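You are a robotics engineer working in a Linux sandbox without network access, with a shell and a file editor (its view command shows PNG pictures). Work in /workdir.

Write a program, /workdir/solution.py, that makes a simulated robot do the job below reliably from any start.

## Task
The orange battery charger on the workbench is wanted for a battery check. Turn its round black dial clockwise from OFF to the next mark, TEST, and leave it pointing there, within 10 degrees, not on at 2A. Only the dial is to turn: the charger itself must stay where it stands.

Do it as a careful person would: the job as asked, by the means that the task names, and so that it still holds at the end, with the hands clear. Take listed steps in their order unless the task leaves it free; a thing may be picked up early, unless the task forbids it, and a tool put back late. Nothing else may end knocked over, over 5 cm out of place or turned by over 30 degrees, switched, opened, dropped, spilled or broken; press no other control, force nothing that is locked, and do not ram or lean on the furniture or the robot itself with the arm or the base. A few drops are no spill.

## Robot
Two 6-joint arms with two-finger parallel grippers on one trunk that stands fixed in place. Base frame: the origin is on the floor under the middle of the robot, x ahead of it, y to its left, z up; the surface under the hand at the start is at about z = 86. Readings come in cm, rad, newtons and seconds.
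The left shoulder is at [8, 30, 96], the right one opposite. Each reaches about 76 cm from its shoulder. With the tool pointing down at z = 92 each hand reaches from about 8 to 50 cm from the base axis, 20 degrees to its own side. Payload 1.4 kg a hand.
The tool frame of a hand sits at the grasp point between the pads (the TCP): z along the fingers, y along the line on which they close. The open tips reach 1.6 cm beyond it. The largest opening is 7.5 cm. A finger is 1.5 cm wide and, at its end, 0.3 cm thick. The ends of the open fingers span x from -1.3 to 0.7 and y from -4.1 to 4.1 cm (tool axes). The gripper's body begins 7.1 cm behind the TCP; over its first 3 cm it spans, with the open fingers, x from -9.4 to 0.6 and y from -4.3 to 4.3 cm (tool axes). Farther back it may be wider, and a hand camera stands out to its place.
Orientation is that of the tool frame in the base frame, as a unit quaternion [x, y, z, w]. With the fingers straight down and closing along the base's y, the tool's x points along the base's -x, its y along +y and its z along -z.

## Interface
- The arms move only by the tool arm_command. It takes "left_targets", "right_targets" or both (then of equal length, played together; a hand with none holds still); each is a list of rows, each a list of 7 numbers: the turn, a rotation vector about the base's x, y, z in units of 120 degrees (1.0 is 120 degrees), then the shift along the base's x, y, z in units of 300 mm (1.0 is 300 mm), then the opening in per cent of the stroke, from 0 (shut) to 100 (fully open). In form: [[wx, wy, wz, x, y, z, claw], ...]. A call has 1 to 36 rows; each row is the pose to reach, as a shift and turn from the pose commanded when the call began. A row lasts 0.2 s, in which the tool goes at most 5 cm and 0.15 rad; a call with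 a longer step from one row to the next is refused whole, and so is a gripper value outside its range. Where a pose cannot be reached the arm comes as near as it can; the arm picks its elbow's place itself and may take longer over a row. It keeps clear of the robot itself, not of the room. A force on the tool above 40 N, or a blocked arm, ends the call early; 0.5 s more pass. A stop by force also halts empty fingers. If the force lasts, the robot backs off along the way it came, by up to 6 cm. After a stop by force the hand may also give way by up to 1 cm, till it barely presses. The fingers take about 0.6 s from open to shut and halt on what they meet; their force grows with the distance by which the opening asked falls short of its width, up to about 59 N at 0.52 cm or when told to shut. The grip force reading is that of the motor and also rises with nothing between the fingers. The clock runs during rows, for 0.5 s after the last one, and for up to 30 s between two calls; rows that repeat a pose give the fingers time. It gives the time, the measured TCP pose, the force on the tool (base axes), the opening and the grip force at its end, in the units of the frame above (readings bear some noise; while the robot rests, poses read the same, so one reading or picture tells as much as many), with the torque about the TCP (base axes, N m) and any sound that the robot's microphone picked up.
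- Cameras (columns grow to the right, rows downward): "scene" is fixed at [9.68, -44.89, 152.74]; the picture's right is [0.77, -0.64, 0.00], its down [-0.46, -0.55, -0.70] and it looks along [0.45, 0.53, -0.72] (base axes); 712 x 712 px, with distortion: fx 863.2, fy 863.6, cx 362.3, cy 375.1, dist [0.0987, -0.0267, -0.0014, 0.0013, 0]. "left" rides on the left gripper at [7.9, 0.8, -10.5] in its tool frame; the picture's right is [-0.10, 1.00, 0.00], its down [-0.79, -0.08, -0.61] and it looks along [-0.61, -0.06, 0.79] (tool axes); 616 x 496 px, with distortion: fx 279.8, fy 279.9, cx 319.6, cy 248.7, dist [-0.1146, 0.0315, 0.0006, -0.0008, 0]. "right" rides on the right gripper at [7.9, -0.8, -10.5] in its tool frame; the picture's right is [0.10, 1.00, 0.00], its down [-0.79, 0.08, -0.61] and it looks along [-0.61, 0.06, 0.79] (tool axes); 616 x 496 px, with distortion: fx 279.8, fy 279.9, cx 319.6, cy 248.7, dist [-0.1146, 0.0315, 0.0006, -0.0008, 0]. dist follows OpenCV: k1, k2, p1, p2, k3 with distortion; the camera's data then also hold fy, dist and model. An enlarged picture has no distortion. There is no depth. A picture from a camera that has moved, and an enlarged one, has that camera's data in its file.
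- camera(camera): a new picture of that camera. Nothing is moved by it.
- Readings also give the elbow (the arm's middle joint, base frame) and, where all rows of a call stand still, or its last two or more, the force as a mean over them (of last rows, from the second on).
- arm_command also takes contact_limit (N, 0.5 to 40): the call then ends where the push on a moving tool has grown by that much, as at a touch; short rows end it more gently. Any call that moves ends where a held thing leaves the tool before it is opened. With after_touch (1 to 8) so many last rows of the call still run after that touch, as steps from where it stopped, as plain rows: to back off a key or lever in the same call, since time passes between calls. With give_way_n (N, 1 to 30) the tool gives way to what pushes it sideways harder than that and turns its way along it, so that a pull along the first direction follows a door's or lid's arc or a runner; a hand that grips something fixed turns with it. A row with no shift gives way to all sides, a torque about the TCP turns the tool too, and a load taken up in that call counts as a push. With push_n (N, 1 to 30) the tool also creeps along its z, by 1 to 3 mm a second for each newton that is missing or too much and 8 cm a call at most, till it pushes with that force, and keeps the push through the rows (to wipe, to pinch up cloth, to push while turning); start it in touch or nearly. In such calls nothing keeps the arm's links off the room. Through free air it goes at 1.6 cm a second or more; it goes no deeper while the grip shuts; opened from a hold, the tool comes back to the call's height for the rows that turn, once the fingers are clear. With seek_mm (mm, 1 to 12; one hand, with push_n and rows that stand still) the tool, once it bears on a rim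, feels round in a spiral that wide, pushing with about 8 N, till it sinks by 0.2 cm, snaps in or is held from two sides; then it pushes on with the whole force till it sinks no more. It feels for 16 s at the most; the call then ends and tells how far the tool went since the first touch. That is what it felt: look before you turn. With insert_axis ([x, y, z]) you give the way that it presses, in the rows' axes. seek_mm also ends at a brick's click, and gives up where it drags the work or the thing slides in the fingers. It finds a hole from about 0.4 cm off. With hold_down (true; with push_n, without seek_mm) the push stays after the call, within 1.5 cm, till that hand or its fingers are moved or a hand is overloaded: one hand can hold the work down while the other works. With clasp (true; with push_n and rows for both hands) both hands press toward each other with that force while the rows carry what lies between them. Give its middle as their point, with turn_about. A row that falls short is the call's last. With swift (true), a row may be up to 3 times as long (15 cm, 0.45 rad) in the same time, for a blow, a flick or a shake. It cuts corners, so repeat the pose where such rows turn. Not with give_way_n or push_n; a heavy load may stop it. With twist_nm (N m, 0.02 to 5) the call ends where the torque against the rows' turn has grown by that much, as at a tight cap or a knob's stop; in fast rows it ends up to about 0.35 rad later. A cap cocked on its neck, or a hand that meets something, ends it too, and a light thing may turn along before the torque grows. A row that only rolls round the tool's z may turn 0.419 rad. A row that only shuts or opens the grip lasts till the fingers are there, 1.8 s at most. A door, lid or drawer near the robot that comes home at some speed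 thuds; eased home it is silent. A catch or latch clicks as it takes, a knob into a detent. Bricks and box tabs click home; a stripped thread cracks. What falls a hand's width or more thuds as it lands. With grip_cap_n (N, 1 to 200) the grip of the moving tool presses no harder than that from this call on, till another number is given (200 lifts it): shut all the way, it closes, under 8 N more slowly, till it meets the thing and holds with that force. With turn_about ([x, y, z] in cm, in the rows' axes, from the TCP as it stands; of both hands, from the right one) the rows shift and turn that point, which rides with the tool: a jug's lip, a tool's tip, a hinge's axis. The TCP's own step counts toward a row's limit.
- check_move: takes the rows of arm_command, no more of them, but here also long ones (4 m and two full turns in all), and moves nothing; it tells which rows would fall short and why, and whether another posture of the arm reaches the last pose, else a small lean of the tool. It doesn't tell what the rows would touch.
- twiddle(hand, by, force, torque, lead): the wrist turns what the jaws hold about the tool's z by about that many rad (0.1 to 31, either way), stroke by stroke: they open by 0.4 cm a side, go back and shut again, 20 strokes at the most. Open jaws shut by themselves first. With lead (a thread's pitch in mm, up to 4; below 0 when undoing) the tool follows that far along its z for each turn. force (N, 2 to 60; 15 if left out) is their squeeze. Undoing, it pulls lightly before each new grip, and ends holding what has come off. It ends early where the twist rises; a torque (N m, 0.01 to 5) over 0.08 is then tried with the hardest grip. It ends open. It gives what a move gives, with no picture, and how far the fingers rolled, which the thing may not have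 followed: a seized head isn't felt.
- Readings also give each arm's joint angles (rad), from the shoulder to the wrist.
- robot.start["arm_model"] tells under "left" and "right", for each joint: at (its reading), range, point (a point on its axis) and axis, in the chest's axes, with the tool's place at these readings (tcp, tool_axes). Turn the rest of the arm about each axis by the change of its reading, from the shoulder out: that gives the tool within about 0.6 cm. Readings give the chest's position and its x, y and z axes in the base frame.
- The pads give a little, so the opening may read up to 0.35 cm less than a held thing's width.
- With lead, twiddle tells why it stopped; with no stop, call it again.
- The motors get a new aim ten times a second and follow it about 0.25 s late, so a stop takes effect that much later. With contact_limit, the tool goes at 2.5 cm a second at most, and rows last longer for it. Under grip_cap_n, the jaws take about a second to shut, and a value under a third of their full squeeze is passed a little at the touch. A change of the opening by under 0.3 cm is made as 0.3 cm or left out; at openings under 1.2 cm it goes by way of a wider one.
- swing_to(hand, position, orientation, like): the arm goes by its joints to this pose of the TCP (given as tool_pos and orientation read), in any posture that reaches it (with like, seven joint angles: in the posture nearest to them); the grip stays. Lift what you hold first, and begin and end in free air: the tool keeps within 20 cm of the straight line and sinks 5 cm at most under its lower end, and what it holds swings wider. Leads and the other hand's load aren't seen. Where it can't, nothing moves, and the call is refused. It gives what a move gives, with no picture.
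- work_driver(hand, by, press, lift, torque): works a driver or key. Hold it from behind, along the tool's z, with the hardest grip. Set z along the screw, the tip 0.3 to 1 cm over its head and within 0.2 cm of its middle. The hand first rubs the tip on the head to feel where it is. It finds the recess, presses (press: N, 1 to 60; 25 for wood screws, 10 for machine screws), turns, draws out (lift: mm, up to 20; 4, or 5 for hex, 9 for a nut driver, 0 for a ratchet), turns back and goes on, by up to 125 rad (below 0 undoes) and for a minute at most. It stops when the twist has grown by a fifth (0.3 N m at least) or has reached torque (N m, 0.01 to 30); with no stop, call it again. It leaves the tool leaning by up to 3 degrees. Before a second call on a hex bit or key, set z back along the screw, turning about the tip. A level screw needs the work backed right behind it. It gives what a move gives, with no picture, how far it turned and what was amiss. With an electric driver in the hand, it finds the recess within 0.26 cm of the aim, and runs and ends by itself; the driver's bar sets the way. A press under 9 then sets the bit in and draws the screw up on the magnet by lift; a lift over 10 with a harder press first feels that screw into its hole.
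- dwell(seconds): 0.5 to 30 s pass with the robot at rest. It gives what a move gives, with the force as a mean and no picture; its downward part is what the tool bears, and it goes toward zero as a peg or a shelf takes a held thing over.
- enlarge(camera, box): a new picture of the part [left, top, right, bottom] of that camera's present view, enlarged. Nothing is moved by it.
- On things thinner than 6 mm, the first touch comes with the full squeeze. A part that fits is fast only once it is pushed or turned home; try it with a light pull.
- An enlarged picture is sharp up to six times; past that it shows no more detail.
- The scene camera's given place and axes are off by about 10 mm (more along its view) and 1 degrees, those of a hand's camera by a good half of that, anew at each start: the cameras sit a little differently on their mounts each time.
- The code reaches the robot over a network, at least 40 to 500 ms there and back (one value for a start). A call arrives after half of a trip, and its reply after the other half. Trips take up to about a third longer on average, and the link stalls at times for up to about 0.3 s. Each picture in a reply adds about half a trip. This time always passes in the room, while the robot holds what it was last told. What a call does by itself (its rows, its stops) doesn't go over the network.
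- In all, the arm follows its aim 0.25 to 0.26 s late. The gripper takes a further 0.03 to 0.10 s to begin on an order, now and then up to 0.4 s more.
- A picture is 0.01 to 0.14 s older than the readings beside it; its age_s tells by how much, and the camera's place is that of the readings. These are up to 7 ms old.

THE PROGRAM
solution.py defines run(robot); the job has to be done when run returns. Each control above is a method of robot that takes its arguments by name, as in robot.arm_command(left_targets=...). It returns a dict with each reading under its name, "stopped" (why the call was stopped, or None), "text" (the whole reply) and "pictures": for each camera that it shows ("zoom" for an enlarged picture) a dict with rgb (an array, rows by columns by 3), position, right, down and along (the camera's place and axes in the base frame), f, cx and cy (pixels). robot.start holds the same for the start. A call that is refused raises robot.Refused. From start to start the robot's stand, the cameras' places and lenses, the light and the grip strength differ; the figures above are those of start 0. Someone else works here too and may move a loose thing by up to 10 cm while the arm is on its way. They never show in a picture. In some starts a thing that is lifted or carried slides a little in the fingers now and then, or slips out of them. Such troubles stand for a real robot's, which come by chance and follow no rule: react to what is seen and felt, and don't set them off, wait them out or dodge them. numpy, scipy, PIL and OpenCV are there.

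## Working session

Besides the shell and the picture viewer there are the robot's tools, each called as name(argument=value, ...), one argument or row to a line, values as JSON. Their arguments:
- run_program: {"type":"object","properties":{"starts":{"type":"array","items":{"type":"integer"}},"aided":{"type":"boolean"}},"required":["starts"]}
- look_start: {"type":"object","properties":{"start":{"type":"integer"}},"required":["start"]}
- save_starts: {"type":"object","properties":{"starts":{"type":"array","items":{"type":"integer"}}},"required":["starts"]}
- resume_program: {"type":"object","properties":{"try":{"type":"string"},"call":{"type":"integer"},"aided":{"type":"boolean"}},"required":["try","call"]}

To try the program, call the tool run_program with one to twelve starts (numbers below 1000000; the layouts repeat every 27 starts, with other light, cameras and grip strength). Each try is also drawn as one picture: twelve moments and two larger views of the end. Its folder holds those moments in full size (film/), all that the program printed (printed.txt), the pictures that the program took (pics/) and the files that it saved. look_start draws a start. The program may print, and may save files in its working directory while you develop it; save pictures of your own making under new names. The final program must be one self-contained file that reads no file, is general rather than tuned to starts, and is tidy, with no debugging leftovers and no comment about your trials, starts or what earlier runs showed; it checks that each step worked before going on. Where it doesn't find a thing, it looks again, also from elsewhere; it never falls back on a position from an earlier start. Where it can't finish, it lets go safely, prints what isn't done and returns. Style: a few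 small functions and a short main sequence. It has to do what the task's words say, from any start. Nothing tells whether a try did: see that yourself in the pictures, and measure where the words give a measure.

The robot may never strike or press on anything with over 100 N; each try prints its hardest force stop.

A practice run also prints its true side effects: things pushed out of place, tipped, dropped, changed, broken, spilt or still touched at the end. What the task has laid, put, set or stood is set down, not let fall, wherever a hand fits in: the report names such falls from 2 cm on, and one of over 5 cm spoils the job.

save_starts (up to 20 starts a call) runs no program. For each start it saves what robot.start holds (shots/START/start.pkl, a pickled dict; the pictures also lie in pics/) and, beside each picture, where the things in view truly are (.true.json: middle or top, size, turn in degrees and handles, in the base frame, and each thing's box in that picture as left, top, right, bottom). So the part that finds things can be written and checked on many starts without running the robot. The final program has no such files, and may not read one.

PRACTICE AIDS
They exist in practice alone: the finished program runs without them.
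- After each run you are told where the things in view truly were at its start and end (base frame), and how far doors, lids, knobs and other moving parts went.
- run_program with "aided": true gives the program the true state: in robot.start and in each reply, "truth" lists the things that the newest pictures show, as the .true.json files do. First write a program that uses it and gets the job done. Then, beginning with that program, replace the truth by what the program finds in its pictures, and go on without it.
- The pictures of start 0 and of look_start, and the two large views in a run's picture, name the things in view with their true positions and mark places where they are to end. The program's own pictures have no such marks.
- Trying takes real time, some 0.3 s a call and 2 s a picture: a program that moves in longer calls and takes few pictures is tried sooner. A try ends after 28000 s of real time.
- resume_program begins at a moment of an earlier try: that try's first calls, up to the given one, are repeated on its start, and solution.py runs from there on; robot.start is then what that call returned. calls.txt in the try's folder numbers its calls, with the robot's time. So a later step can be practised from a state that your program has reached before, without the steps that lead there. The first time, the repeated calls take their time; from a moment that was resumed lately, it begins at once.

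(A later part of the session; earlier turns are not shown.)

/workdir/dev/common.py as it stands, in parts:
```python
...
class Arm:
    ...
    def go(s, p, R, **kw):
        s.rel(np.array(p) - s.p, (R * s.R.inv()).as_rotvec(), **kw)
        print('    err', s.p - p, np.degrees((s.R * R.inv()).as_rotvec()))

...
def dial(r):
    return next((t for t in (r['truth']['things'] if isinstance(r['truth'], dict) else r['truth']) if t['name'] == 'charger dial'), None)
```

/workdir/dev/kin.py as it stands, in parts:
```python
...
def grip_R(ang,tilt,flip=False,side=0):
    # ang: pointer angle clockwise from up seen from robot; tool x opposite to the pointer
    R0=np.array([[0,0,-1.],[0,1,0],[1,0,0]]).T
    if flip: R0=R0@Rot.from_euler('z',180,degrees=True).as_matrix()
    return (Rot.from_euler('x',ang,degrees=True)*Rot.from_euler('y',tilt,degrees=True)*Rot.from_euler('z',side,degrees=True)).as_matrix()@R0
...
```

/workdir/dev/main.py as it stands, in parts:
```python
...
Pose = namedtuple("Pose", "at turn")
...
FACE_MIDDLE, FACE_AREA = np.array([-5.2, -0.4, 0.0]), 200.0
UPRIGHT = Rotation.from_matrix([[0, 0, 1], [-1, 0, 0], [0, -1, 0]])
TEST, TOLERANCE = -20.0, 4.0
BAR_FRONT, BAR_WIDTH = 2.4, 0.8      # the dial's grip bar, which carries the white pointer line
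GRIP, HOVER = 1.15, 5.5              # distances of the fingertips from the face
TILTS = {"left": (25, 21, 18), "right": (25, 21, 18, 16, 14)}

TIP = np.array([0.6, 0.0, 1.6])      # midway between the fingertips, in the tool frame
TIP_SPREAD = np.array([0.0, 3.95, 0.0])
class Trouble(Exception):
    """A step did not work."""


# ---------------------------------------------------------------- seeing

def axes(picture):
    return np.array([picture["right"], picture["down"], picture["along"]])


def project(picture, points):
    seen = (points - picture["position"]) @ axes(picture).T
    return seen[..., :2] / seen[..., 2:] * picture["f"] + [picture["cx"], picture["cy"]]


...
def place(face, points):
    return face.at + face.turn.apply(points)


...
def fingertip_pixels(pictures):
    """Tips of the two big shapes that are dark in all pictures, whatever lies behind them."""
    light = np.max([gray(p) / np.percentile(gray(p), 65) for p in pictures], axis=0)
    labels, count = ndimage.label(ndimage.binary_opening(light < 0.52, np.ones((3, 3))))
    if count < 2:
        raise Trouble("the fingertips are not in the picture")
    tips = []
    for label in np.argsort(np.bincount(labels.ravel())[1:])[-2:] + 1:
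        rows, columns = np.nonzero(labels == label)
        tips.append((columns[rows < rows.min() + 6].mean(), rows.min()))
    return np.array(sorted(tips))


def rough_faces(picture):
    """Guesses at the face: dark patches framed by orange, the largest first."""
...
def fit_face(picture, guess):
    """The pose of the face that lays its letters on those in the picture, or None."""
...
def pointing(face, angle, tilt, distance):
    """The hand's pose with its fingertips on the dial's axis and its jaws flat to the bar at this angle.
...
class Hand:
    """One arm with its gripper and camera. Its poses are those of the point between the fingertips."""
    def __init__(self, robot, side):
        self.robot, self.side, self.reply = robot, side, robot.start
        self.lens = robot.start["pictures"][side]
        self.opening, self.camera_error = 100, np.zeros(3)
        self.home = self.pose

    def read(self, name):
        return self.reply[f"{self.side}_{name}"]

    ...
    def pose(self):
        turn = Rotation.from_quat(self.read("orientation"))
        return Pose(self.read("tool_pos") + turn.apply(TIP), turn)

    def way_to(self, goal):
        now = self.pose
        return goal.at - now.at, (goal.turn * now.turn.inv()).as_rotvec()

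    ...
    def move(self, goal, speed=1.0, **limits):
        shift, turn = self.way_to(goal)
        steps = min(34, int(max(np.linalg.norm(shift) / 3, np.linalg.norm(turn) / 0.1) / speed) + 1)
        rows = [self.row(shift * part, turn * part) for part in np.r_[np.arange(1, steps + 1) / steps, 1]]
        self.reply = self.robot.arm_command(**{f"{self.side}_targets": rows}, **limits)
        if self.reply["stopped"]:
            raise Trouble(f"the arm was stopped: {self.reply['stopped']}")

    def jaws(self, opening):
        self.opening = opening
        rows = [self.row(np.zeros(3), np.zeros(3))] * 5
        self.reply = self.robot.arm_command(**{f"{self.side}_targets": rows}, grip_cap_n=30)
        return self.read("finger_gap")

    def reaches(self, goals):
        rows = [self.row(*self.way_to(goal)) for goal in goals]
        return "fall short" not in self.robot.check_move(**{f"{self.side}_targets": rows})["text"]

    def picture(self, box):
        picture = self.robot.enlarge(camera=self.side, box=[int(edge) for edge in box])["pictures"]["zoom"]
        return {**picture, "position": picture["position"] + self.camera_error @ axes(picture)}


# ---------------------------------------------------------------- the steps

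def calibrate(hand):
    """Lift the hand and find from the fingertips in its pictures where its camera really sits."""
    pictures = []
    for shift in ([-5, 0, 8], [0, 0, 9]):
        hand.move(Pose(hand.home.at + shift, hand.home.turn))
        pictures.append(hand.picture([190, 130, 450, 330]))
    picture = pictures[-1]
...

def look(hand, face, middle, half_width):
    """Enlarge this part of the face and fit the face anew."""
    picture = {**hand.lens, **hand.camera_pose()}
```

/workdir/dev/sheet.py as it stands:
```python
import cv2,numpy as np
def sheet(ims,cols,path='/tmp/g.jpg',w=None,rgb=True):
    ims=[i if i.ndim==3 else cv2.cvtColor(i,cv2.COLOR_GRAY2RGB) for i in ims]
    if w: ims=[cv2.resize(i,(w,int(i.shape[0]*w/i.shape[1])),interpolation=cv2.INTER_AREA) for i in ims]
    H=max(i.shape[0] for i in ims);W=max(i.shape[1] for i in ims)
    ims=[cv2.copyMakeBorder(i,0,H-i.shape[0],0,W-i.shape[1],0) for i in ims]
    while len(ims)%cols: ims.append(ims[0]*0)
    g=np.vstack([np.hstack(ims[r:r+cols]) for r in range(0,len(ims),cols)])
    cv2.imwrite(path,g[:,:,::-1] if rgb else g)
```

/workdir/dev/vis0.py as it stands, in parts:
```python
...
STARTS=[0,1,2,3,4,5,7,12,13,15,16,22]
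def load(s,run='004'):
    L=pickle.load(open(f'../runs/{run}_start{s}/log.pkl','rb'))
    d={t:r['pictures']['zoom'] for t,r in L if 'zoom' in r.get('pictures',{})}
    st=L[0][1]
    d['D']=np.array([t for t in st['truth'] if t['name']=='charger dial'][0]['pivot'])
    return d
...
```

```bash
cd /workdir/dev && python3 - <<'EOF'
s=open('main.py').read()
s=s[:s.index('def look(hand, face, middle')]
s=s.replace('''    labels, count = ndimage.label(ndimage.binary_opening(light < 0.52, np.ones((3, 3))))
    if count < 2:
        raise Trouble("the fingertips are not in the picture")
    tips = []
    for label in np.argsort(np.bincount(labels.ravel())[1:])[-2:] + 1:
        rows, columns = np.nonzero(labels == label)
        tips.append((columns[rows < rows.min() + 6].mean(), rows.min()))
    return np.array(sorted(tips))
''','''    dark = ndimage.binary_opening(light < 0.52, np.ones((3, 3)))
    on_left = np.arange(dark.shape[1]) < dark.shape[1] / 2
    tips = []
    for half in (on_left, ~on_left):
        labels, count = ndimage.label(dark & half)
        if not count:
            raise Trouble("a fingertip is not in the picture")
        rows, columns = np.nonzero(labels == np.bincount(labels.ravel())[1:].argmax() + 1)
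        tips.append((columns[rows < rows.min() + 6].mean(), rows.min()))
    return np.array(tips)
''')
s=s.replace('''        self.lens = robot.start["pictures"][side]
        self.opening, self.camera_error = 100, np.zeros(3)
        self.home = self.pose
''','''        self.opening, self.camera_error = 100, np.zeros(3)
        self.home, self.first_picture = self.pose, robot.start["pictures"][side]
''')
s=s.replace('''        return {**picture, "position": picture["position"] + self.camera_error @ axes(picture)}
''','''        return {**picture, "position": picture["position"] + self.camera_error @ axes(picture)}

    def picture_of(self, point, radius):
        """An enlarged picture of what lies within this radius of the point."""
        now, first = self.pose, self.first_picture
        point = place(self.home, now.turn.inv().apply(point - now.at))
        middle = project(first, point)
        half = first["f"] * radius / ((point - first["position"]) @ first["along"]) * np.array([1, 0.8])
        size = first["rgb"].shape[1::-1]
        return self.picture([*np.clip(middle - half, 0, np.subtract(size, 60)), *np.clip(middle + half, 60, size)])
''')
s=s.replace('''TIP = np.array''','''# Where the hand looks for the charger: ahead, to its own side, height, and its heading toward that side.
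VIEWS = [(48, 8, 104, 0), (42, 14, 106, -25), (42, 14, 106, 20), (44, 4, 110, 0)]

TIP = np.array''')
s+='''def find_face(hand):
    """Look for the charger from one view after another."""
    own_side = np.sign(hand.home.at[1])
    for x, y, z, heading in VIEWS:
        turn = Rotation.from_euler("z", own_side * heading, degrees=True) * UPRIGHT
        hand.move(pointing(Pose(np.array([x, own_side * y, z]), turn), 0, 30, 0))
        for guess in rough_faces(hand.picture([0, 0, *hand.first_picture["rgb"].shape[1::-1]])):
            face = fit_face(hand.picture_of(place(guess, FACE_MIDDLE), 15), guess)
            if face:
                return face
    raise Trouble("the charger is not to be found")


def inspect(hand, face):
    """A close picture of the dial, and the face as that picture shows it."""
    picture = hand.picture_of(face.at, 8)
    face = fit_face(picture, face)
    if not face:
        raise Trouble("the charger's face is no longer where it was")
    return picture, face


def line_up(hand, face, angle, tilt, distance, **how):
    """Move and look again until the open jaws are square to the bar at this distance."""
    for _ in range(10):
        hand.move(pointing(face, angle, tilt, distance), **how)
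        picture, face = inspect(hand, face)
        angle = pointer_angle(picture, face)
        shift, turn = hand.way_to(pointing(face, angle, tilt, distance))
        slack = np.array([0.25, 0.1, 0.2]) * (1 if distance == GRIP else 3)
        if (abs(hand.pose.turn.inv().apply(shift)) < slack).all() and np.linalg.norm(turn) < np.radians(2):
            return face, angle
    raise Trouble("the hand does not settle in front of the dial")


def choose_tilt(hand, face, angle):
    """The steepest tilt at which the whole turn is in reach with some to spare."""
    for tilt in TILTS[hand.side]:
        if hand.reaches([pointing(face, a, tilt, GRIP - 0.6) for a in (angle, TEST + 3)]):
            return tilt
    raise OutOfReach("the dial is out of reach")


def grip_and_turn(hand, face, angle):
    """Shut the jaws on the bar, roll them about the dial's axis until they lie toward TEST, and let go."""
    gap = hand.jaws(0)
    if abs(gap - BAR_WIDTH) > 0.5:
        raise Trouble(f"the jaws shut to {gap:.1f} cm, which is not the dial's bar")
    for _ in range(4):
        _, face = inspect(hand, face)
        across = (face.turn.inv() * hand.pose.turn).apply([0, -1, 0])
        left_to_go = TEST - np.degrees(np.arctan2(across[1], across[0]))
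        if abs(left_to_go) < 1.5:
            break
        roll = Rotation.from_rotvec(face.turn.apply([0, 0, np.radians(left_to_go)]))
        hand.move(Pose(face.at + roll.apply(hand.pose.at - face.at), roll * hand.pose.turn), speed=0.4)
    hand.jaws(100)


def set_dial(hand):
    """One go at the dial. Returns the pointer's angle as seen with the fingers clear of it."""
    face = find_face(hand)
    hand.move(pointing(face, -50, 21, HOVER + 3))
    picture, face = inspect(hand, face)
    angle = pointer_angle(picture, face)
    if abs(angle - TEST) > TOLERANCE:
        tilt = choose_tilt(hand, face, angle)
        face, angle = line_up(hand, face, angle, tilt, HOVER)
        face, angle = line_up(hand, face, angle, tilt, GRIP, speed=0.3, contact_limit=18)
        grip_and_turn(hand, face, angle)
        hand.move(Pose(hand.pose.at + face.turn.apply([0, -1, GRIP - HOVER]), hand.pose.turn), speed=0.5)
        angle = pointer_angle(*inspect(hand, face))
    return angle


def back_away(hand):
    """Let go and draw the hand back and up."""
    hand.jaws(100)
    hand.move(Pose(hand.pose.at + hand.pose.turn.apply([0, 0, -5]) + [0, 0, 2], hand.pose.turn), speed=0.5)


def work_with(hand):
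    """Set the dial with this hand, trying again where a go fails. Tells whether it points at TEST."""
    calibrate(hand)
    for _ in range(4):
        try:
            angle = set_dial(hand)
            print(f"The pointer is {angle - TEST:+.1f} degrees from TEST.")
            if abs(angle - TEST) <= TOLERANCE:
                return True
        except OutOfReach:
            raise
        except Trouble as trouble:
            print(f"{hand.side} hand: {trouble}")
        finally:
            back_away(hand)
    return False


def run(robot):
    for side in ("left", "right"):
        hand = Hand(robot, side)
        try:
            done = work_with(hand)
        except Trouble as trouble:
            print(f"{side} hand: {trouble}")
            done = False
        hand.move(Pose(hand.home.at + [0, 0, 10], hand.home.turn))
        if done:
            return
    print("Not done: the dial does not point at TEST.")
'''
s=s.replace('''    """A step did not work."""
''','''    """A step did not work."""


class OutOfReach(Trouble):
    """This arm cannot do the job."""
''')
open('main.py','w').write(s)
EOF
cat > hooks.py <<'EOF'


# ================= development logging
import pickle as _pk
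np.set_printoptions(precision=2, suppress=True, linewidth=200)
_LOG = []; _TXT = []
def _say(*a):
    _TXT.append(' '.join(str(x) for x in a)); open('dev.txt', 'w').write('\n'.join(_TXT) + '\n')
class _Spy:
    def __init__(s, robot): s._r = robot; s.start = robot.start; s.Refused = robot.Refused
    def __getattr__(s, name):
        def call(**kw):
            r = getattr(s._r, name)(**kw)
            _LOG.append((name, kw, r))
            T = {t['name']: t for t in r.get('truth', [])}
            tr = ''
            if 'charger dial' in T: tr += f" DIAL {T['charger dial']['now']} {T['charger dial']['pivot']}"
            if 'battery charger' in T: tr += f" yaw {T['battery charger']['yaw']}"
            if name == 'arm_command':
                h = 'left' if 'left_targets' in kw else 'right'; rows = kw[h + '_targets']
                extra = [l for l in r['text'].split('\n') if not l.startswith(('time_s', 'left_', 'right_', 'chest')) and 'allow a turn' not in l]
                _say(f"{r['time_s']:.1f} {h[0]} n{len(rows)} d{np.array(rows[-1][3:6]) * 30} w{np.array(rows[-1][:3]) * 120} p{r[h + '_tool_pos']} F{r[h + '_ft_force']} T{r[h + '_wrist_torque']} gap {r[h + '_finger_gap']} {r[h + '_grasp_force']} elb {r[h + '_joint angles'][3]}", r['stopped'] or '', *extra, tr)
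            elif name == 'check_move': _say('   check', r['text'][:150])
            return r
        return call
_run, _inspect, _pa, _cal = run, inspect, pointer_angle, calibrate
def inspect(hand, face):
    p, f = _inspect(hand, face)
    e = (f.turn.inv() * hand.pose.turn).as_euler('ZYX', degrees=True) - [90, 0, 0]
    _say('      face', f.at, np.degrees((f.turn * UPRIGHT.inv()).as_rotvec()).round(1), 'tip in face', f.turn.inv().apply(hand.pose.at - f.at), 'roll,tilt,side', e.round(1))
    return p, f
def pointer_angle(p, f):
    a = _pa(p, f); _say('      pointer', a); return a
def calibrate(hand):
    _cal(hand); _say('      camera error', hand.camera_error)
def run(robot):
    try: _run(_Spy(robot))
    finally: _pk.dump((robot.start, _LOG), open('log.pkl', 'wb'))
EOF
cat > t1.py <<'EOF'
import sys,time; sys.path.insert(0,'.')
import main as m, numpy as np
from vis0 import load,STARTS
for s in STARTS:
    d=load(s);t=time.time()
    gs=list(m.rough_faces(d['wide']))
    f=m.fit_face(d['face'],gs[0]);f2=m.fit_face(d['close'],f)
    print(s,len(gs),gs[0].at-d['D'],f.at-d['D'],f2.at-d['D'],m.pointer_angle(d['face'],f),m.pointer_angle(d['close'],f2),round(time.time()-t,2))
R=m.pointing(m.Pose(np.zeros(3),m.UPRIGHT),-60,20,1).turn
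from kin import grip_R
print(R.as_matrix()-grip_R(-60,20), R.apply([0,-1,0]))
EOF
python3 t1.py
```

```text
0 2 [ 9.657 -0.551 -0.117] [-1.242 -1.194  1.089] [-1.391 -0.332  1.106] -60.5 -59.75 0.29
1 2 [ 0.111 -1.364  0.789] [-0.497 -1.186  1.043] [-0.901 -0.081  1.158] -61.0 -59.5 0.34
2 2 [12.937  2.718 -3.511] [ 1.048  0.243 -1.911] [ 1.698 -0.031 -1.376] -61.5 -59.75 0.39
3 3 [12.157  1.063  1.683] [0.757 0.092 2.497] [-0.687 -0.478  1.78 ] -60.25 -59.5 0.34
4 2 [ 0.162  0.098 -1.754] [ 0.967  0.136 -2.138] [ 1.87   0.259 -1.325] -61.5 -60.25 0.39
5 2 [12.477  1.909 -2.167] [ 0.421 -0.297 -0.629] [ 0.366 -0.595  0.223] -61.0 -59.5 0.36
7 3 [-0.517  0.071 -0.056] [ 0.511  0.29  -0.006] [ 0.529  0.253 -0.001] -61.0 -59.75 0.29
12 3 [ 9.864  3.413 -3.369] [ 1.532  0.758 -1.852] [ 2.042  0.564 -1.328] -60.75 -60.25 0.36
13 3 [12.746  1.77   0.493] [ 1.052 -0.212  1.355] [0.399 0.065 1.012] -61.0 -60.25 0.28
15 1 [4.074 1.684 2.318] [-0.097  0.005  2.718] [-1.431  0.24   1.57 ] -60.5 -59.0 0.31
16 2 [10.684  2.119 -2.456] [-0.583 -0.327 -0.977] [-0.073 -0.311 -0.346] -60.75 -59.75 0.3
22 1 [-0.458 -0.801 -0.294] [-0.013 -0.958  0.341] [0.07  0.209 0.012] -61.0 -60.25 0.28
[[-0.  0.  0.]
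 [-0. -0. -0.]
 [ 0. -0.  0.]] [ 0.    -0.5    0.866]
```

```bash
cd /workdir/dev && cat > t2.py <<'EOF'
import numpy as np,cv2
from vis0 import load,STARTS
from sheet import *
ims=[]
for s in STARTS:
    im=load(s)['wide']['rgb'][60:260,120:420].copy()
    h,sa,v=cv2.split(cv2.cvtColor(im,cv2.COLOR_RGB2HSV))
    o=(h>6)&(h<28)&(v>60)
    im[v<90]=(0,0,120);im[o&(sa>140)]=(255,255,0);im[o&(sa>175)]=(255,0,255)
    ims.append(im)
sheet(ims,4)
EOF
python3 t2.py
```

```text
(no output)
```

View /tmp/g.jpg

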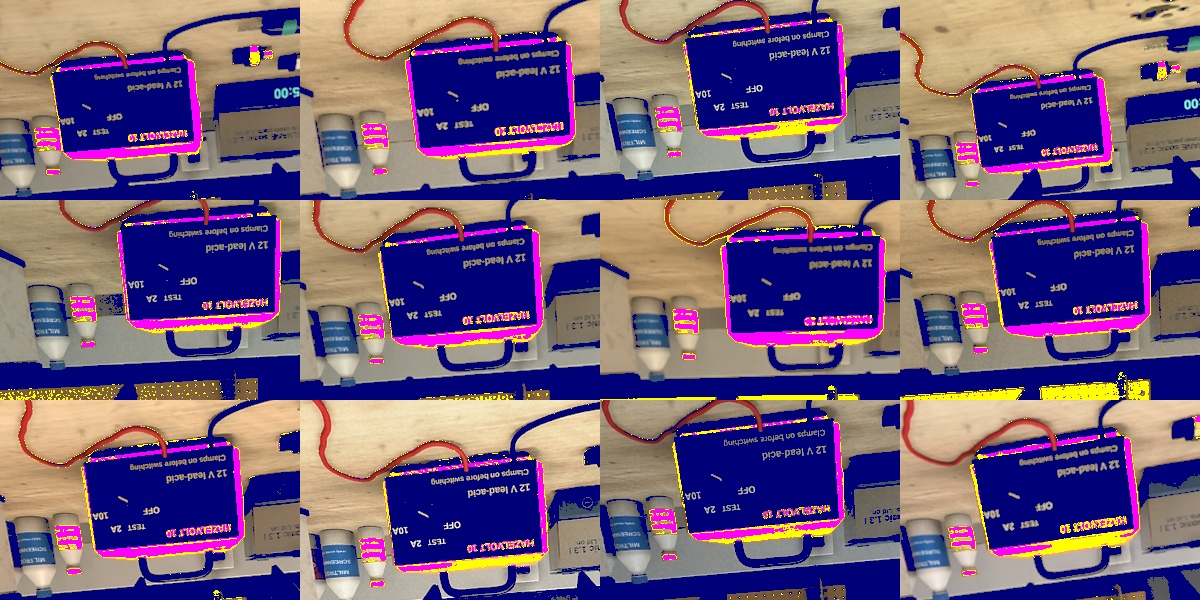

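```bash
cd /workdir; cat dev/main.py; echo ------; cat dev/hooks.py
```

```text
"""Turn the battery charger's dial from OFF to TEST.

The charger's face is located by the letters printed on it, seen by the hand's camera. That camera is
first calibrated on the fingertips, so every aim is measured relative to the fingers themselves.

Lengths are in cm. The face's frame has its origin on the dial's axis, x to the right, y down and z into
the charger. Dial angles are in degrees, clockwise from straight up.
"""
from collections import namedtuple

import cv2
import numpy as np
from scipy import ndimage
from scipy.optimize import least_squares
from scipy.spatial.transform import Rotation

Pose = namedtuple("Pose", "at turn")

# Middles of the letters on the face.
PRINT = {
    "OFF": [(-4.31, -1.59), (-3.60, -1.65), (-2.91, -1.65)],
    "TEST": [(-2.33, -3.55), (-1.78, -3.46), (-1.09, -3.45), (-0.50, -3.55)],
    "2A": [(0.95, -3.43), (1.68, -3.41)],
    "10A": [(2.48, -1.55), (3.13, -1.59), (3.88, -1.56)],
    "HAZELVOLT 10": [(-13.40, -4.75), (-12.54, -4.71), (-11.76, -4.73), (-11.06, -4.74), (-10.36, -4.64),
                     (-9.60, -4.77), (-8.74, -4.74), (-8.04, -4.65), (-7.29, -4.86), (-6.28, -4.70),
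                     (-5.63, -4.74)],
    "12 V lead-acid": [(-13.53, 2.08), (-12.87, 2.05), (-11.84, 2.01), (-10.95, 2.01), (-10.47, 2.12),
                       (-9.79, 2.16), (-9.08, 2.07), (-8.02, 2.16), (-7.41, 2.13), (-6.89, 2.13), (-6.34, 2.07)],
    "Clamps on before": [(-13.52, 3.89), (-13.01, 3.86), (-12.61, 3.98), (-11.95, 3.93), (-11.28, 4.01),
                         (-10.72, 3.96), (-9.93, 3.96), (-9.36, 3.93), (-8.57, 3.91), (-8.02, 3.95),
                         (-7.58, 3.84), (-7.15, 3.96), (-6.71, 3.91), (-6.27, 3.95)],
    "switching": [(-5.48, 3.96), (-4.88, 3.95), (-4.11, 3.91), (-3.71, 3.96), (-3.18, 3.89), (-2.34, 3.93),
                  (-1.76, 4.03)],
}
LETTERS = np.array([(x, y, 0.0) for word in PRINT.values() for x, y in word])
ANCHORS = [(0, 11), (1, 9), (2, 10), (5, 11), (0, 8), (0, 54), (10, 53), (11, 54), (9, 49), (7, 21)]
FACE_MIDDLE, FACE_AREA = np.array([-5.2, -0.4, 0.0]), 200.0
UPRIGHT = Rotation.from_matrix([[0, 0, 1], [-1, 0, 0], [0, -1, 0]])

TEST, TOLERANCE = -20.0, 4.0
BAR_FRONT, BAR_WIDTH = 2.4, 0.8      # the dial's grip bar, which carries the white pointer line
GRIP, HOVER = 1.15, 5.5              # distances of the fingertips from the face
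TILTS = {"left": (25, 21, 18), "right": (25, 21, 18, 16, 14)}

# Where the hand looks for the charger: ahead, to its own side, height, and its heading toward that side.
VIEWS = [(48, 8, 104, 0), (42, 14, 106, -25), (42, 14, 106, 20), (44, 4, 110, 0)]

TIP = np.array([0.6, 0.0, 1.6])      # midway between the fingertips, in the tool frame
TIP_SPREAD = np.array([0.0, 3.95, 0.0])


class Trouble(Exception):
    """A step did not work."""


class OutOfReach(Trouble):
    """This arm cannot do the job."""


# ---------------------------------------------------------------- seeing

def axes(picture):
    return np.array([picture["right"], picture["down"], picture["along"]])


def project(picture, points):
    seen = (points - picture["position"]) @ axes(picture).T
    return seen[..., :2] / seen[..., 2:] * picture["f"] + [picture["cx"], picture["cy"]]


def rays(picture, pixels):
    """Directions through these pixels in the camera's axes, at unit depth."""
    return np.c_[(pixels - np.array([picture["cx"], picture["cy"]])) / picture["f"], np.ones(len(pixels))]


def place(face, points):
    return face.at + face.turn.apply(points)


def gray(picture):
    return cv2.GaussianBlur(cv2.cvtColor(picture["rgb"], cv2.COLOR_RGB2GRAY).astype(np.float32), (0, 0), 0.6) / 255


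def fingertip_pixels(pictures):
    """Tips of the two big shapes that are dark in all pictures, whatever lies behind them."""
    light = np.max([gray(p) / np.percentile(gray(p), 65) for p in pictures], axis=0)
    dark = ndimage.binary_opening(light < 0.52, np.ones((3, 3)))
    on_left = np.arange(dark.shape[1]) < dark.shape[1] / 2
    tips = []
    for half in (on_left, ~on_left):
        labels, count = ndimage.label(dark & half)
        if not count:
            raise Trouble("a fingertip is not in the picture")
        rows, columns = np.nonzero(labels == np.bincount(labels.ravel())[1:].argmax() + 1)
        tips.append((columns[rows < rows.min() + 6].mean(), rows.min()))
    return np.array(tips)


def rough_faces(picture):
    """Guesses at the face: dark patches framed by orange, the largest first."""
    hue, saturation, value = cv2.split(cv2.cvtColor(picture["rgb"], cv2.COLOR_RGB2HSV))
    for least in (175, 140):
        orange = ((hue > 6) & (hue < 28) & (saturation > least) & (value > 80)).astype(np.uint8)
        outlines, _ = cv2.findContours(cv2.dilate(orange, np.ones((5, 5))), cv2.RETR_EXTERNAL, cv2.CHAIN_APPROX_SIMPLE)
        for hull in sorted(map(cv2.convexHull, outlines), key=cv2.contourArea, reverse=True)[:5]:
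            inside = cv2.fillConvexPoly(np.zeros_like(orange), hull, 1) > 0
            rows, columns = np.nonzero(inside & (value < 100) & (orange == 0))
            if len(rows) > max(1200, 0.3 * inside.sum()):
                depth = picture["f"] * np.sqrt(FACE_AREA / len(rows))
                ray = rays(picture, np.array([[columns.mean(), rows.mean()]]))[0] @ axes(picture)
                yield Pose(picture["position"] + depth * ray - UPRIGHT.apply(FACE_MIDDLE), UPRIGHT)


def letter_pixels(picture, pixels_per_cm):
    """Middles of the letter-sized light marks on a dark ground."""
    light = gray(picture) ** 2
    small, large = (np.ones((int(cm * pixels_per_cm / 2) * 2 + 1,) * 2, np.uint8) for cm in (0.5, 0.7))
    ground = cv2.morphologyEx(light, cv2.MORPH_OPEN, small)
    peak = cv2.dilate(light - ground, large)
    ink = (light - ground > 0.5 * peak) & (peak > ground + 0.03)
    _, _, stats, middles = cv2.connectedComponentsWithStats(ink.astype(np.uint8))
    area = stats[:, cv2.CC_STAT_AREA] / pixels_per_cm ** 2
    return middles[(area > 0.02) & (area < 0.6)]


def match_letters(picture, pixels, guess):
    """Distances from each mark to each letter, for the shift, scale and turn of the print that fits best."""
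    model = LETTERS[:, :2] @ [1, 1j]
    best, best_score = np.full((1, len(model)), np.inf), 0
    for yaw in (0, -20, 20):
        into_face = (Rotation.from_euler("z", yaw, degrees=True) * guess.turn).inv()
        eye, ways = into_face.apply(picture["position"] - guess.at), into_face.apply(rays(picture, pixels) @ axes(picture))
        marks = (eye - ways * eye[2] / ways[:, 2:])[:, :2] @ [1, 1j]
        for i, j in ANCHORS:
            scales = (marks[:, None] - marks) / (model[i] - model[j])
            for a, b in np.argwhere((abs(scales) > 0.7) & (abs(scales) < 1.4) & (abs(np.angle(scales)) < 0.25)):
                gaps = abs((marks[:, None] - marks[b]) / scales[a, b] + model[j] - model)
                score = np.exp(-(gaps.min(axis=0) / 0.12) ** 2).sum()
                if score > best_score:
                    best, best_score = gaps, score
    return best


def fit_face(picture, guess):
    """The pose of the face that lays its letters on those in the picture, or None."""
    pixels_per_cm = picture["f"] / ((guess.at - picture["position"]) @ picture["along"])
    pixels = letter_pixels(picture, pixels_per_cm)
    if len(pixels) < 12:
        return None

    def moved(change):
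        return Pose(guess.at + change[:3], Rotation.from_rotvec(change[3:]) * guess.turn)

    def misfit(change, letters, marks, gate):
        misses = (project(picture, place(moved(change), letters)) - marks) / pixels_per_cm
        return np.r_[misses.ravel() * 3 / gate, change[3:] / 0.15]

    gaps, change = match_letters(picture, pixels, guess), np.zeros(6)
    for gate in (0.2, 0.2, 0.15, 0.1, 0.06, 0.06):
        found = gaps.min(axis=0) < gate
        if found.sum() < 12:
            return None
        pairs = LETTERS[found], pixels[gaps.argmin(axis=0)[found]]
        change = least_squares(misfit, change, args=(*pairs, gate), loss="soft_l1").x
        gaps = np.linalg.norm(project(picture, place(moved(change), LETTERS)) - pixels[:, None], axis=2) / pixels_per_cm
    return moved(change) if np.count_nonzero(gaps.min(axis=0) < 0.04) >= 12 else None


def pointer_angle(picture, face):
    """The direction in which a thin white line runs out from the dial's axis."""
    angles = np.arange(-75, 75.1, 0.25)
    outward = np.exp(1j * np.radians(angles - 90))[:, None, None]
    spots = outward * (np.linspace(0.7, 1.5, 17)[:, None] + 1j * np.array([-0.17, -0.05, 0, 0.05, 0.17]))
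    points = np.c_[spots.real.ravel(), spots.imag.ravel(), np.full(spots.size, -BAR_FRONT)]
    light = ndimage.map_coordinates(gray(picture), project(picture, place(face, points)).T[::-1], order=1)
    contrast = np.median(light.reshape(spots.shape) @ [-1 / 2, 1 / 3, 1 / 3, 1 / 3, -1 / 2], axis=1)
    if contrast.max() < 0.08:
        raise Trouble("the dial's pointer is not to be seen")
    return angles[contrast.argmax()]


# ---------------------------------------------------------------- moving

def pointing(face, angle, tilt, distance):
    """The hand's pose with its fingertips on the dial's axis and its jaws flat to the bar at this angle.

    The hand comes in tilted from the pointer's end, which keeps its camera clear of the bench.
    """
    turn = face.turn * Rotation.from_euler("ZY", [angle + 90, tilt], degrees=True)
    return Pose(place(face, [0, 0, -distance]), turn)


class Hand:
    """One arm with its gripper and camera. Its poses are those of the point between the fingertips."""

    def __init__(self, robot, side):
        self.robot, self.side, self.reply = robot, side, robot.start
        self.opening, self.camera_error = 100, np.zeros(3)
        self.home, self.first_picture = self.pose, robot.start["pictures"][side]

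    def read(self, name):
        return self.reply[f"{self.side}_{name}"]

    @property
    def pose(self):
        turn = Rotation.from_quat(self.read("orientation"))
        return Pose(self.read("tool_pos") + turn.apply(TIP), turn)

    def way_to(self, goal):
        now = self.pose
        return goal.at - now.at, (goal.turn * now.turn.inv()).as_rotvec()

    def row(self, shift, turn):
        lever = self.pose.turn.apply(TIP)
        shift = shift + lever - Rotation.from_rotvec(turn).apply(lever)
        return [*map(float, turn / np.radians(120)), *map(float, shift / 30), self.opening]

    def move(self, goal, speed=1.0, **limits):
        shift, turn = self.way_to(goal)
        steps = min(34, int(max(np.linalg.norm(shift) / 3, np.linalg.norm(turn) / 0.1) / speed) + 1)
        rows = [self.row(shift * part, turn * part) for part in np.r_[np.arange(1, steps + 1) / steps, 1]]
        self.reply = self.robot.arm_command(**{f"{self.side}_targets": rows}, **limits)
        if self.reply["stopped"]:
            raise Trouble(f"the arm was stopped: {self.reply['stopped']}")

    def jaws(self, opening):
        self.opening = opening
        rows = [self.row(np.zeros(3), np.zeros(3))] * 5
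        self.reply = self.robot.arm_command(**{f"{self.side}_targets": rows}, grip_cap_n=30)
        return self.read("finger_gap")

    def reaches(self, goals):
        rows = [self.row(*self.way_to(goal)) for goal in goals]
        return "fall short" not in self.robot.check_move(**{f"{self.side}_targets": rows})["text"]

    def picture(self, box):
        picture = self.robot.enlarge(camera=self.side, box=[int(edge) for edge in box])["pictures"]["zoom"]
        return {**picture, "position": picture["position"] + self.camera_error @ axes(picture)}

    def picture_of(self, point, radius):
        """An enlarged picture of what lies within this radius of the point."""
        now, first = self.pose, self.first_picture
        point = place(self.home, now.turn.inv().apply(point - now.at))
        middle = project(first, point)
        half = first["f"] * radius / ((point - first["position"]) @ first["along"]) * np.array([1, 0.8])
        size = first["rgb"].shape[1::-1]
        return self.picture([*np.clip(middle - half, 0, np.subtract(size, 60)), *np.clip(middle + half, 60, size)])


# ---------------------------------------------------------------- the steps

def calibrate(hand):
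    """Lift the hand and find from the fingertips in its pictures where its camera really sits."""
    pictures = []
    for shift in ([-5, 0, 8], [0, 0, 9]):
        hand.move(Pose(hand.home.at + shift, hand.home.turn))
        pictures.append(hand.picture([190, 130, 450, 330]))
    picture = pictures[-1]
    expected = (place(hand.pose, [-TIP_SPREAD, TIP_SPREAD]) - picture["position"]) @ axes(picture).T
    seen = rays(picture, fingertip_pixels(pictures))
    fit = least_squares(lambda error: np.cross(expected - error, seen).ravel(), np.zeros(3))
    if np.linalg.norm(fit.x) > 3 or np.abs(fit.fun).max() > 0.25:
        raise Trouble("the fingertips are not where they can be")
    hand.camera_error = fit.x


def find_face(hand):
    """Look for the charger from one view after another."""
    own_side = np.sign(hand.home.at[1])
    for x, y, z, heading in VIEWS:
        turn = Rotation.from_euler("z", own_side * heading, degrees=True) * UPRIGHT
        hand.move(pointing(Pose(np.array([x, own_side * y, z]), turn), 0, 30, 0))
        for guess in rough_faces(hand.picture([0, 0, *hand.first_picture["rgb"].shape[1::-1]])):
            face = fit_face(hand.picture_of(place(guess, FACE_MIDDLE), 15), guess)
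            if face:
                return face
    raise Trouble("the charger is not to be found")


def inspect(hand, face):
    """A close picture of the dial, and the face as that picture shows it."""
    picture = hand.picture_of(face.at, 8)
    face = fit_face(picture, face)
    if not face:
        raise Trouble("the charger's face is no longer where it was")
    return picture, face


def line_up(hand, face, angle, tilt, distance, **how):
    """Move and look again until the open jaws are square to the bar at this distance."""
    for _ in range(10):
        hand.move(pointing(face, angle, tilt, distance), **how)
        picture, face = inspect(hand, face)
        angle = pointer_angle(picture, face)
        shift, turn = hand.way_to(pointing(face, angle, tilt, distance))
        slack = np.array([0.25, 0.1, 0.2]) * (1 if distance == GRIP else 3)
        if (abs(hand.pose.turn.inv().apply(shift)) < slack).all() and np.linalg.norm(turn) < np.radians(2):
            return face, angle
    raise Trouble("the hand does not settle in front of the dial")


def choose_tilt(hand, face, angle):
    """The steepest tilt at which the whole turn is in reach with some to spare."""
    for tilt in TILTS[hand.side]:
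        if hand.reaches([pointing(face, a, tilt, GRIP - 0.6) for a in (angle, TEST + 3)]):
            return tilt
    raise OutOfReach("the dial is out of reach")


def grip_and_turn(hand, face, angle):
    """Shut the jaws on the bar, roll them about the dial's axis until they lie toward TEST, and let go."""
    gap = hand.jaws(0)
    if abs(gap - BAR_WIDTH) > 0.5:
        raise Trouble(f"the jaws shut to {gap:.1f} cm, which is not the dial's bar")
    for _ in range(4):
        _, face = inspect(hand, face)
        across = (face.turn.inv() * hand.pose.turn).apply([0, -1, 0])
        left_to_go = TEST - np.degrees(np.arctan2(across[1], across[0]))
        if abs(left_to_go) < 1.5:
            break
        roll = Rotation.from_rotvec(face.turn.apply([0, 0, np.radians(left_to_go)]))
        hand.move(Pose(face.at + roll.apply(hand.pose.at - face.at), roll * hand.pose.turn), speed=0.4)
    hand.jaws(100)


def set_dial(hand):
    """One go at the dial. Returns the pointer's angle as seen with the fingers clear of it."""
    face = find_face(hand)
    hand.move(pointing(face, -50, 21, HOVER + 3))
    picture, face = inspect(hand, face)
    angle = pointer_angle(picture, face)
    if abs(angle - TEST) > TOLERANCE:
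        tilt = choose_tilt(hand, face, angle)
        face, angle = line_up(hand, face, angle, tilt, HOVER)
        face, angle = line_up(hand, face, angle, tilt, GRIP, speed=0.3, contact_limit=18)
        grip_and_turn(hand, face, angle)
        hand.move(Pose(hand.pose.at + face.turn.apply([0, -1, GRIP - HOVER]), hand.pose.turn), speed=0.5)
        angle = pointer_angle(*inspect(hand, face))
    return angle


def back_away(hand):
    """Let go and draw the hand back and up."""
    hand.jaws(100)
    hand.move(Pose(hand.pose.at + hand.pose.turn.apply([0, 0, -5]) + [0, 0, 2], hand.pose.turn), speed=0.5)


def work_with(hand):
    """Set the dial with this hand, trying again where a go fails. Tells whether it points at TEST."""
    calibrate(hand)
    for _ in range(4):
        try:
            angle = set_dial(hand)
            print(f"The pointer is {angle - TEST:+.1f} degrees from TEST.")
            if abs(angle - TEST) <= TOLERANCE:
                return True
        except OutOfReach:
            raise
        except Trouble as trouble:
            print(f"{hand.side} hand: {trouble}")
        finally:
            back_away(hand)
    return False


def run(robot):
    for side in ("left", "right"):
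        hand = Hand(robot, side)
        try:
            done = work_with(hand)
        except Trouble as trouble:
            print(f"{side} hand: {trouble}")
            done = False
        hand.move(Pose(hand.home.at + [0, 0, 10], hand.home.turn))
        if done:
            return
    print("Not done: the dial does not point at TEST.")
------


# ================= development logging
import pickle as _pk
np.set_printoptions(precision=2, suppress=True, linewidth=200)
_LOG = []; _TXT = []
def _say(*a):
    _TXT.append(' '.join(str(x) for x in a)); open('dev.txt', 'w').write('\n'.join(_TXT) + '\n')
class _Spy:
    def __init__(s, robot): s._r = robot; s.start = robot.start; s.Refused = robot.Refused
    def __getattr__(s, name):
        def call(**kw):
            r = getattr(s._r, name)(**kw)
            _LOG.append((name, kw, r))
            T = {t['name']: t for t in r.get('truth', [])}
            tr = ''
            if 'charger dial' in T: tr += f" DIAL {T['charger dial']['now']} {T['charger dial']['pivot']}"
            if 'battery charger' in T: tr += f" yaw {T['battery charger']['yaw']}"
            if name == 'arm_command':
                h = 'left' if 'left_targets' in kw else 'right'; rows = kw[h + '_targets']
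                extra = [l for l in r['text'].split('\n') if not l.startswith(('time_s', 'left_', 'right_', 'chest')) and 'allow a turn' not in l]
                _say(f"{r['time_s']:.1f} {h[0]} n{len(rows)} d{np.array(rows[-1][3:6]) * 30} w{np.array(rows[-1][:3]) * 120} p{r[h + '_tool_pos']} F{r[h + '_ft_force']} T{r[h + '_wrist_torque']} gap {r[h + '_finger_gap']} {r[h + '_grasp_force']} elb {r[h + '_joint angles'][3]}", r['stopped'] or '', *extra, tr)
            elif name == 'check_move': _say('   check', r['text'][:150])
            return r
        return call
_run, _inspect, _pa, _cal = run, inspect, pointer_angle, calibrate
def inspect(hand, face):
    p, f = _inspect(hand, face)
    e = (f.turn.inv() * hand.pose.turn).as_euler('ZYX', degrees=True) - [90, 0, 0]
    _say('      face', f.at, np.degrees((f.turn * UPRIGHT.inv()).as_rotvec()).round(1), 'tip in face', f.turn.inv().apply(hand.pose.at - f.at), 'roll,tilt,side', e.round(1))
    return p, f
def pointer_angle(p, f):
    a = _pa(p, f); _say('      pointer', a); return a
def calibrate(hand):
    _cal(hand); _say('      camera error', hand.camera_error)
def run(robot):
    try: _run(_Spy(robot))
    finally: _pk.dump((robot.start, _LOG), open('log.pkl', 'wb'))
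```

```bash
cd /workdir; cat dev/t1.py; echo -----; cat dev/t2.py; echo ----; cat dev/vis0.py; echo ----; cat dev/sheet.py; ls dev runs
```

```text
import sys,time; sys.path.insert(0,'.')
import main as m, numpy as np
from vis0 import load,STARTS
for s in STARTS:
    d=load(s);t=time.time()
    gs=list(m.rough_faces(d['wide']))
    f=m.fit_face(d['face'],gs[0]);f2=m.fit_face(d['close'],f)
    print(s,len(gs),gs[0].at-d['D'],f.at-d['D'],f2.at-d['D'],m.pointer_angle(d['face'],f),m.pointer_angle(d['close'],f2),round(time.time()-t,2))
R=m.pointing(m.Pose(np.zeros(3),m.UPRIGHT),-60,20,1).turn
from kin import grip_R
print(R.as_matrix()-grip_R(-60,20), R.apply([0,-1,0]))
-----
import numpy as np,cv2
from vis0 import load,STARTS
from sheet import *
ims=[]
for s in STARTS:
    im=load(s)['wide']['rgb'][60:260,120:420].copy()
    h,sa,v=cv2.split(cv2.cvtColor(im,cv2.COLOR_RGB2HSV))
    o=(h>6)&(h<28)&(v>60)
    im[v<90]=(0,0,120);im[o&(sa>140)]=(255,255,0);im[o&(sa>175)]=(255,0,255)
    ims.append(im)
sheet(ims,4)
----
import cv2, numpy as np, pickle
from scipy import ndimage
from scipy.optimize import least_squares
from scipy.spatial.transform import Rotation as Rot
np.set_printoptions(precision=3,suppress=True,linewidth=200)
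STARTS=[0,1,2,3,4,5,7,12,13,15,16,22]
def load(s,run='004'):
    L=pickle.load(open(f'../runs/{run}_start{s}/log.pkl','rb'))
    d={t:r['pictures']['zoom'] for t,r in L if 'zoom' in r.get('pictures',{})}
    st=L[0][1]
    d['D']=np.array([t for t in st['truth'] if t['name']=='charger dial'][0]['pivot'])
    return d
def Kof(p): return np.array([[p['f'],0,p['cx']],[0,p['f'],p['cy']],[0,0,1.]])
def Cof(p): return np.array([p['right'],p['down'],p['along']])
def orange(rgb):
    h,s,v=cv2.split(cv2.cvtColor(cv2.GaussianBlur(rgb,(0,0),.8),cv2.COLOR_RGB2HSV))
    return (h>=7)&(h<=26)&(s>150)&(v>60)
def quads(rgb):
    v=cv2.GaussianBlur(rgb[...,0],(0,0),.8)
    for th in (70,90,110,55):
        for k in (7,13,21):
            m=ndimage.binary_fill_holes(v<th).astype(np.uint8)
            m=cv2.morphologyEx(m,cv2.MORPH_OPEN,np.ones((k,k),np.uint8))
            for c in cv2.findContours(m,cv2.RETR_EXTERNAL,cv2.CHAIN_APPROX_NONE)[0]:
                if cv2.contourArea(c)<2000: continue
                h=cv2.convexHull(c)
                q=cv2.approxPolyDP(h,.03*cv2.arcLength(h,True),True)
                if len(q)==4: yield q[:,0].astype(float)
def refine(rgb,q,reach=6):
    red=cv2.GaussianBlur(rgb[...,0].astype(np.float32),(0,0),.8)
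    lines=[];c=q.mean(0)
    for a,b in zip(q,np.roll(q,-1,0)):
        t=(b-a)/np.linalg.norm(b-a);n=np.array([t[1],-t[0]]);n*=np.sign(n@(a-c))
        P=a+np.linspace(.06,.94,60)[:,None]*(b-a);o=np.arange(-reach,reach+.01,.125)
        S=P[:,None]+o[None,:,None]*n
        g=np.gradient(ndimage.map_coordinates(red,[S[...,1],S[...,0]],order=3),axis=1)
        E=P+o[g.argmax(1)][:,None]*n
        vx,vy,x,y=cv2.fitLine(E.astype(np.float32),cv2.DIST_WELSCH,.7,.001,.001).ravel()
        lines.append(np.cross([x,y,1],[x+vx,y+vy,1]))
    X=np.cross(np.roll(lines,1,0),lines)
    return X[:,:2]/X[:,2:]
----
import cv2,numpy as np
def sheet(ims,cols,path='/tmp/g.jpg',w=None,rgb=True):
    ims=[i if i.ndim==3 else cv2.cvtColor(i,cv2.COLOR_GRAY2RGB) for i in ims]
    if w: ims=[cv2.resize(i,(w,int(i.shape[0]*w/i.shape[1])),interpolation=cv2.INTER_AREA) for i in ims]
    H=max(i.shape[0] for i in ims);W=max(i.shape[1] for i in ims)
    ims=[cv2.copyMakeBorder(i,0,H-i.shape[0],0,W-i.shape[1],0) for i in ims]
    while len(ims)%cols: ims.append(ims[0]*0)
    g=np.vstack([np.hstack(ims[r:r+cols]) for r in range(0,len(ims),cols)])
    cv2.imwrite(path,g[:,:,::-1] if rgb else g)
dev:
common.py
face.pkl
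hooks.py
kin.py
letters0.pkl
letters1.pkl
m1.py
m2.py
m3.py
m4.py
m5.py
main.py
reach.py
sheet.py
t1.py
t2.py
vis0.py
vis1.py

runs:
003_start2
004_start0
004_start1
004_start12
004_start13
004_start15
004_start16
004_start2
004_start22
004_start3
004_start4
004_start5
004_start7
```

```bash
cd /workdir/dev; python - <<'E'
s=open('main.py').read()
s=s.replace("for least in (175, 140):","for least in (140, 175, 115):").replace("(value > 80)).astype","(value > 60)).astype")
open('main.py','w').write(s)
E
python t1.py
```

```text
0 3 [-2.724 -0.894  0.73 ] [-1.239 -1.195  1.087] [-1.391 -0.332  1.106] -60.5 -59.75 0.29
1 3 [-1.099 -1.327  0.553] [-0.498 -1.186  1.043] [-0.901 -0.081  1.158] -61.0 -59.5 0.32
2 5 [-0.083  0.51  -1.8  ] [ 1.047  0.243 -1.911] [ 1.698 -0.031 -1.376] -61.5 -59.75 0.38
3 4 [-0.161  0.217  1.96 ] [0.759 0.091 2.496] [-0.687 -0.478  1.78 ] -60.25 -59.5 0.37
4 3 [-1.657 -0.123 -1.827] [ 0.967  0.136 -2.138] [ 1.87   0.259 -1.325] -61.5 -60.25 0.37
5 3 [-1.176  0.023 -0.936] [ 0.419 -0.297 -0.629] [ 0.366 -0.595  0.223] -61.0 -59.5 0.41
7 5 [-0.111  0.215 -0.21 ] [ 0.511  0.29  -0.006] [ 0.529  0.253 -0.001] -61.0 -59.75 0.3
12 5 [-0.656  1.092 -1.931] [ 1.534  0.757 -1.852] [ 2.042  0.564 -1.328] -60.75 -60.25 0.43
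13 4 [-0.172 -0.008  0.944] [ 1.053 -0.212  1.354] [0.399 0.065 1.012] -61.0 -60.25 0.32
15 5 [-1.122  0.267  2.325] [-0.096  0.006  2.718] [-1.431  0.24   1.57 ] -60.5 -59.0 0.38
16 3 [-1.564  0.019 -0.832] [-0.584 -0.327 -0.976] [-0.073 -0.311 -0.346] -61.0 -59.75 0.36
22 3 [-0.043 -0.88  -0.406] [-0.013 -0.958  0.341] [0.07  0.209 0.012] -61.0 -60.25 0.3
[[-0.  0.  0.]
 [-0. -0. -0.]
 [ 0. -0.  0.]] [ 0.    -0.5    0.866]
```

```bash
cd /workdir; cat dev/main.py dev/hooks.py > solution.py
```

```text
(no output)
```

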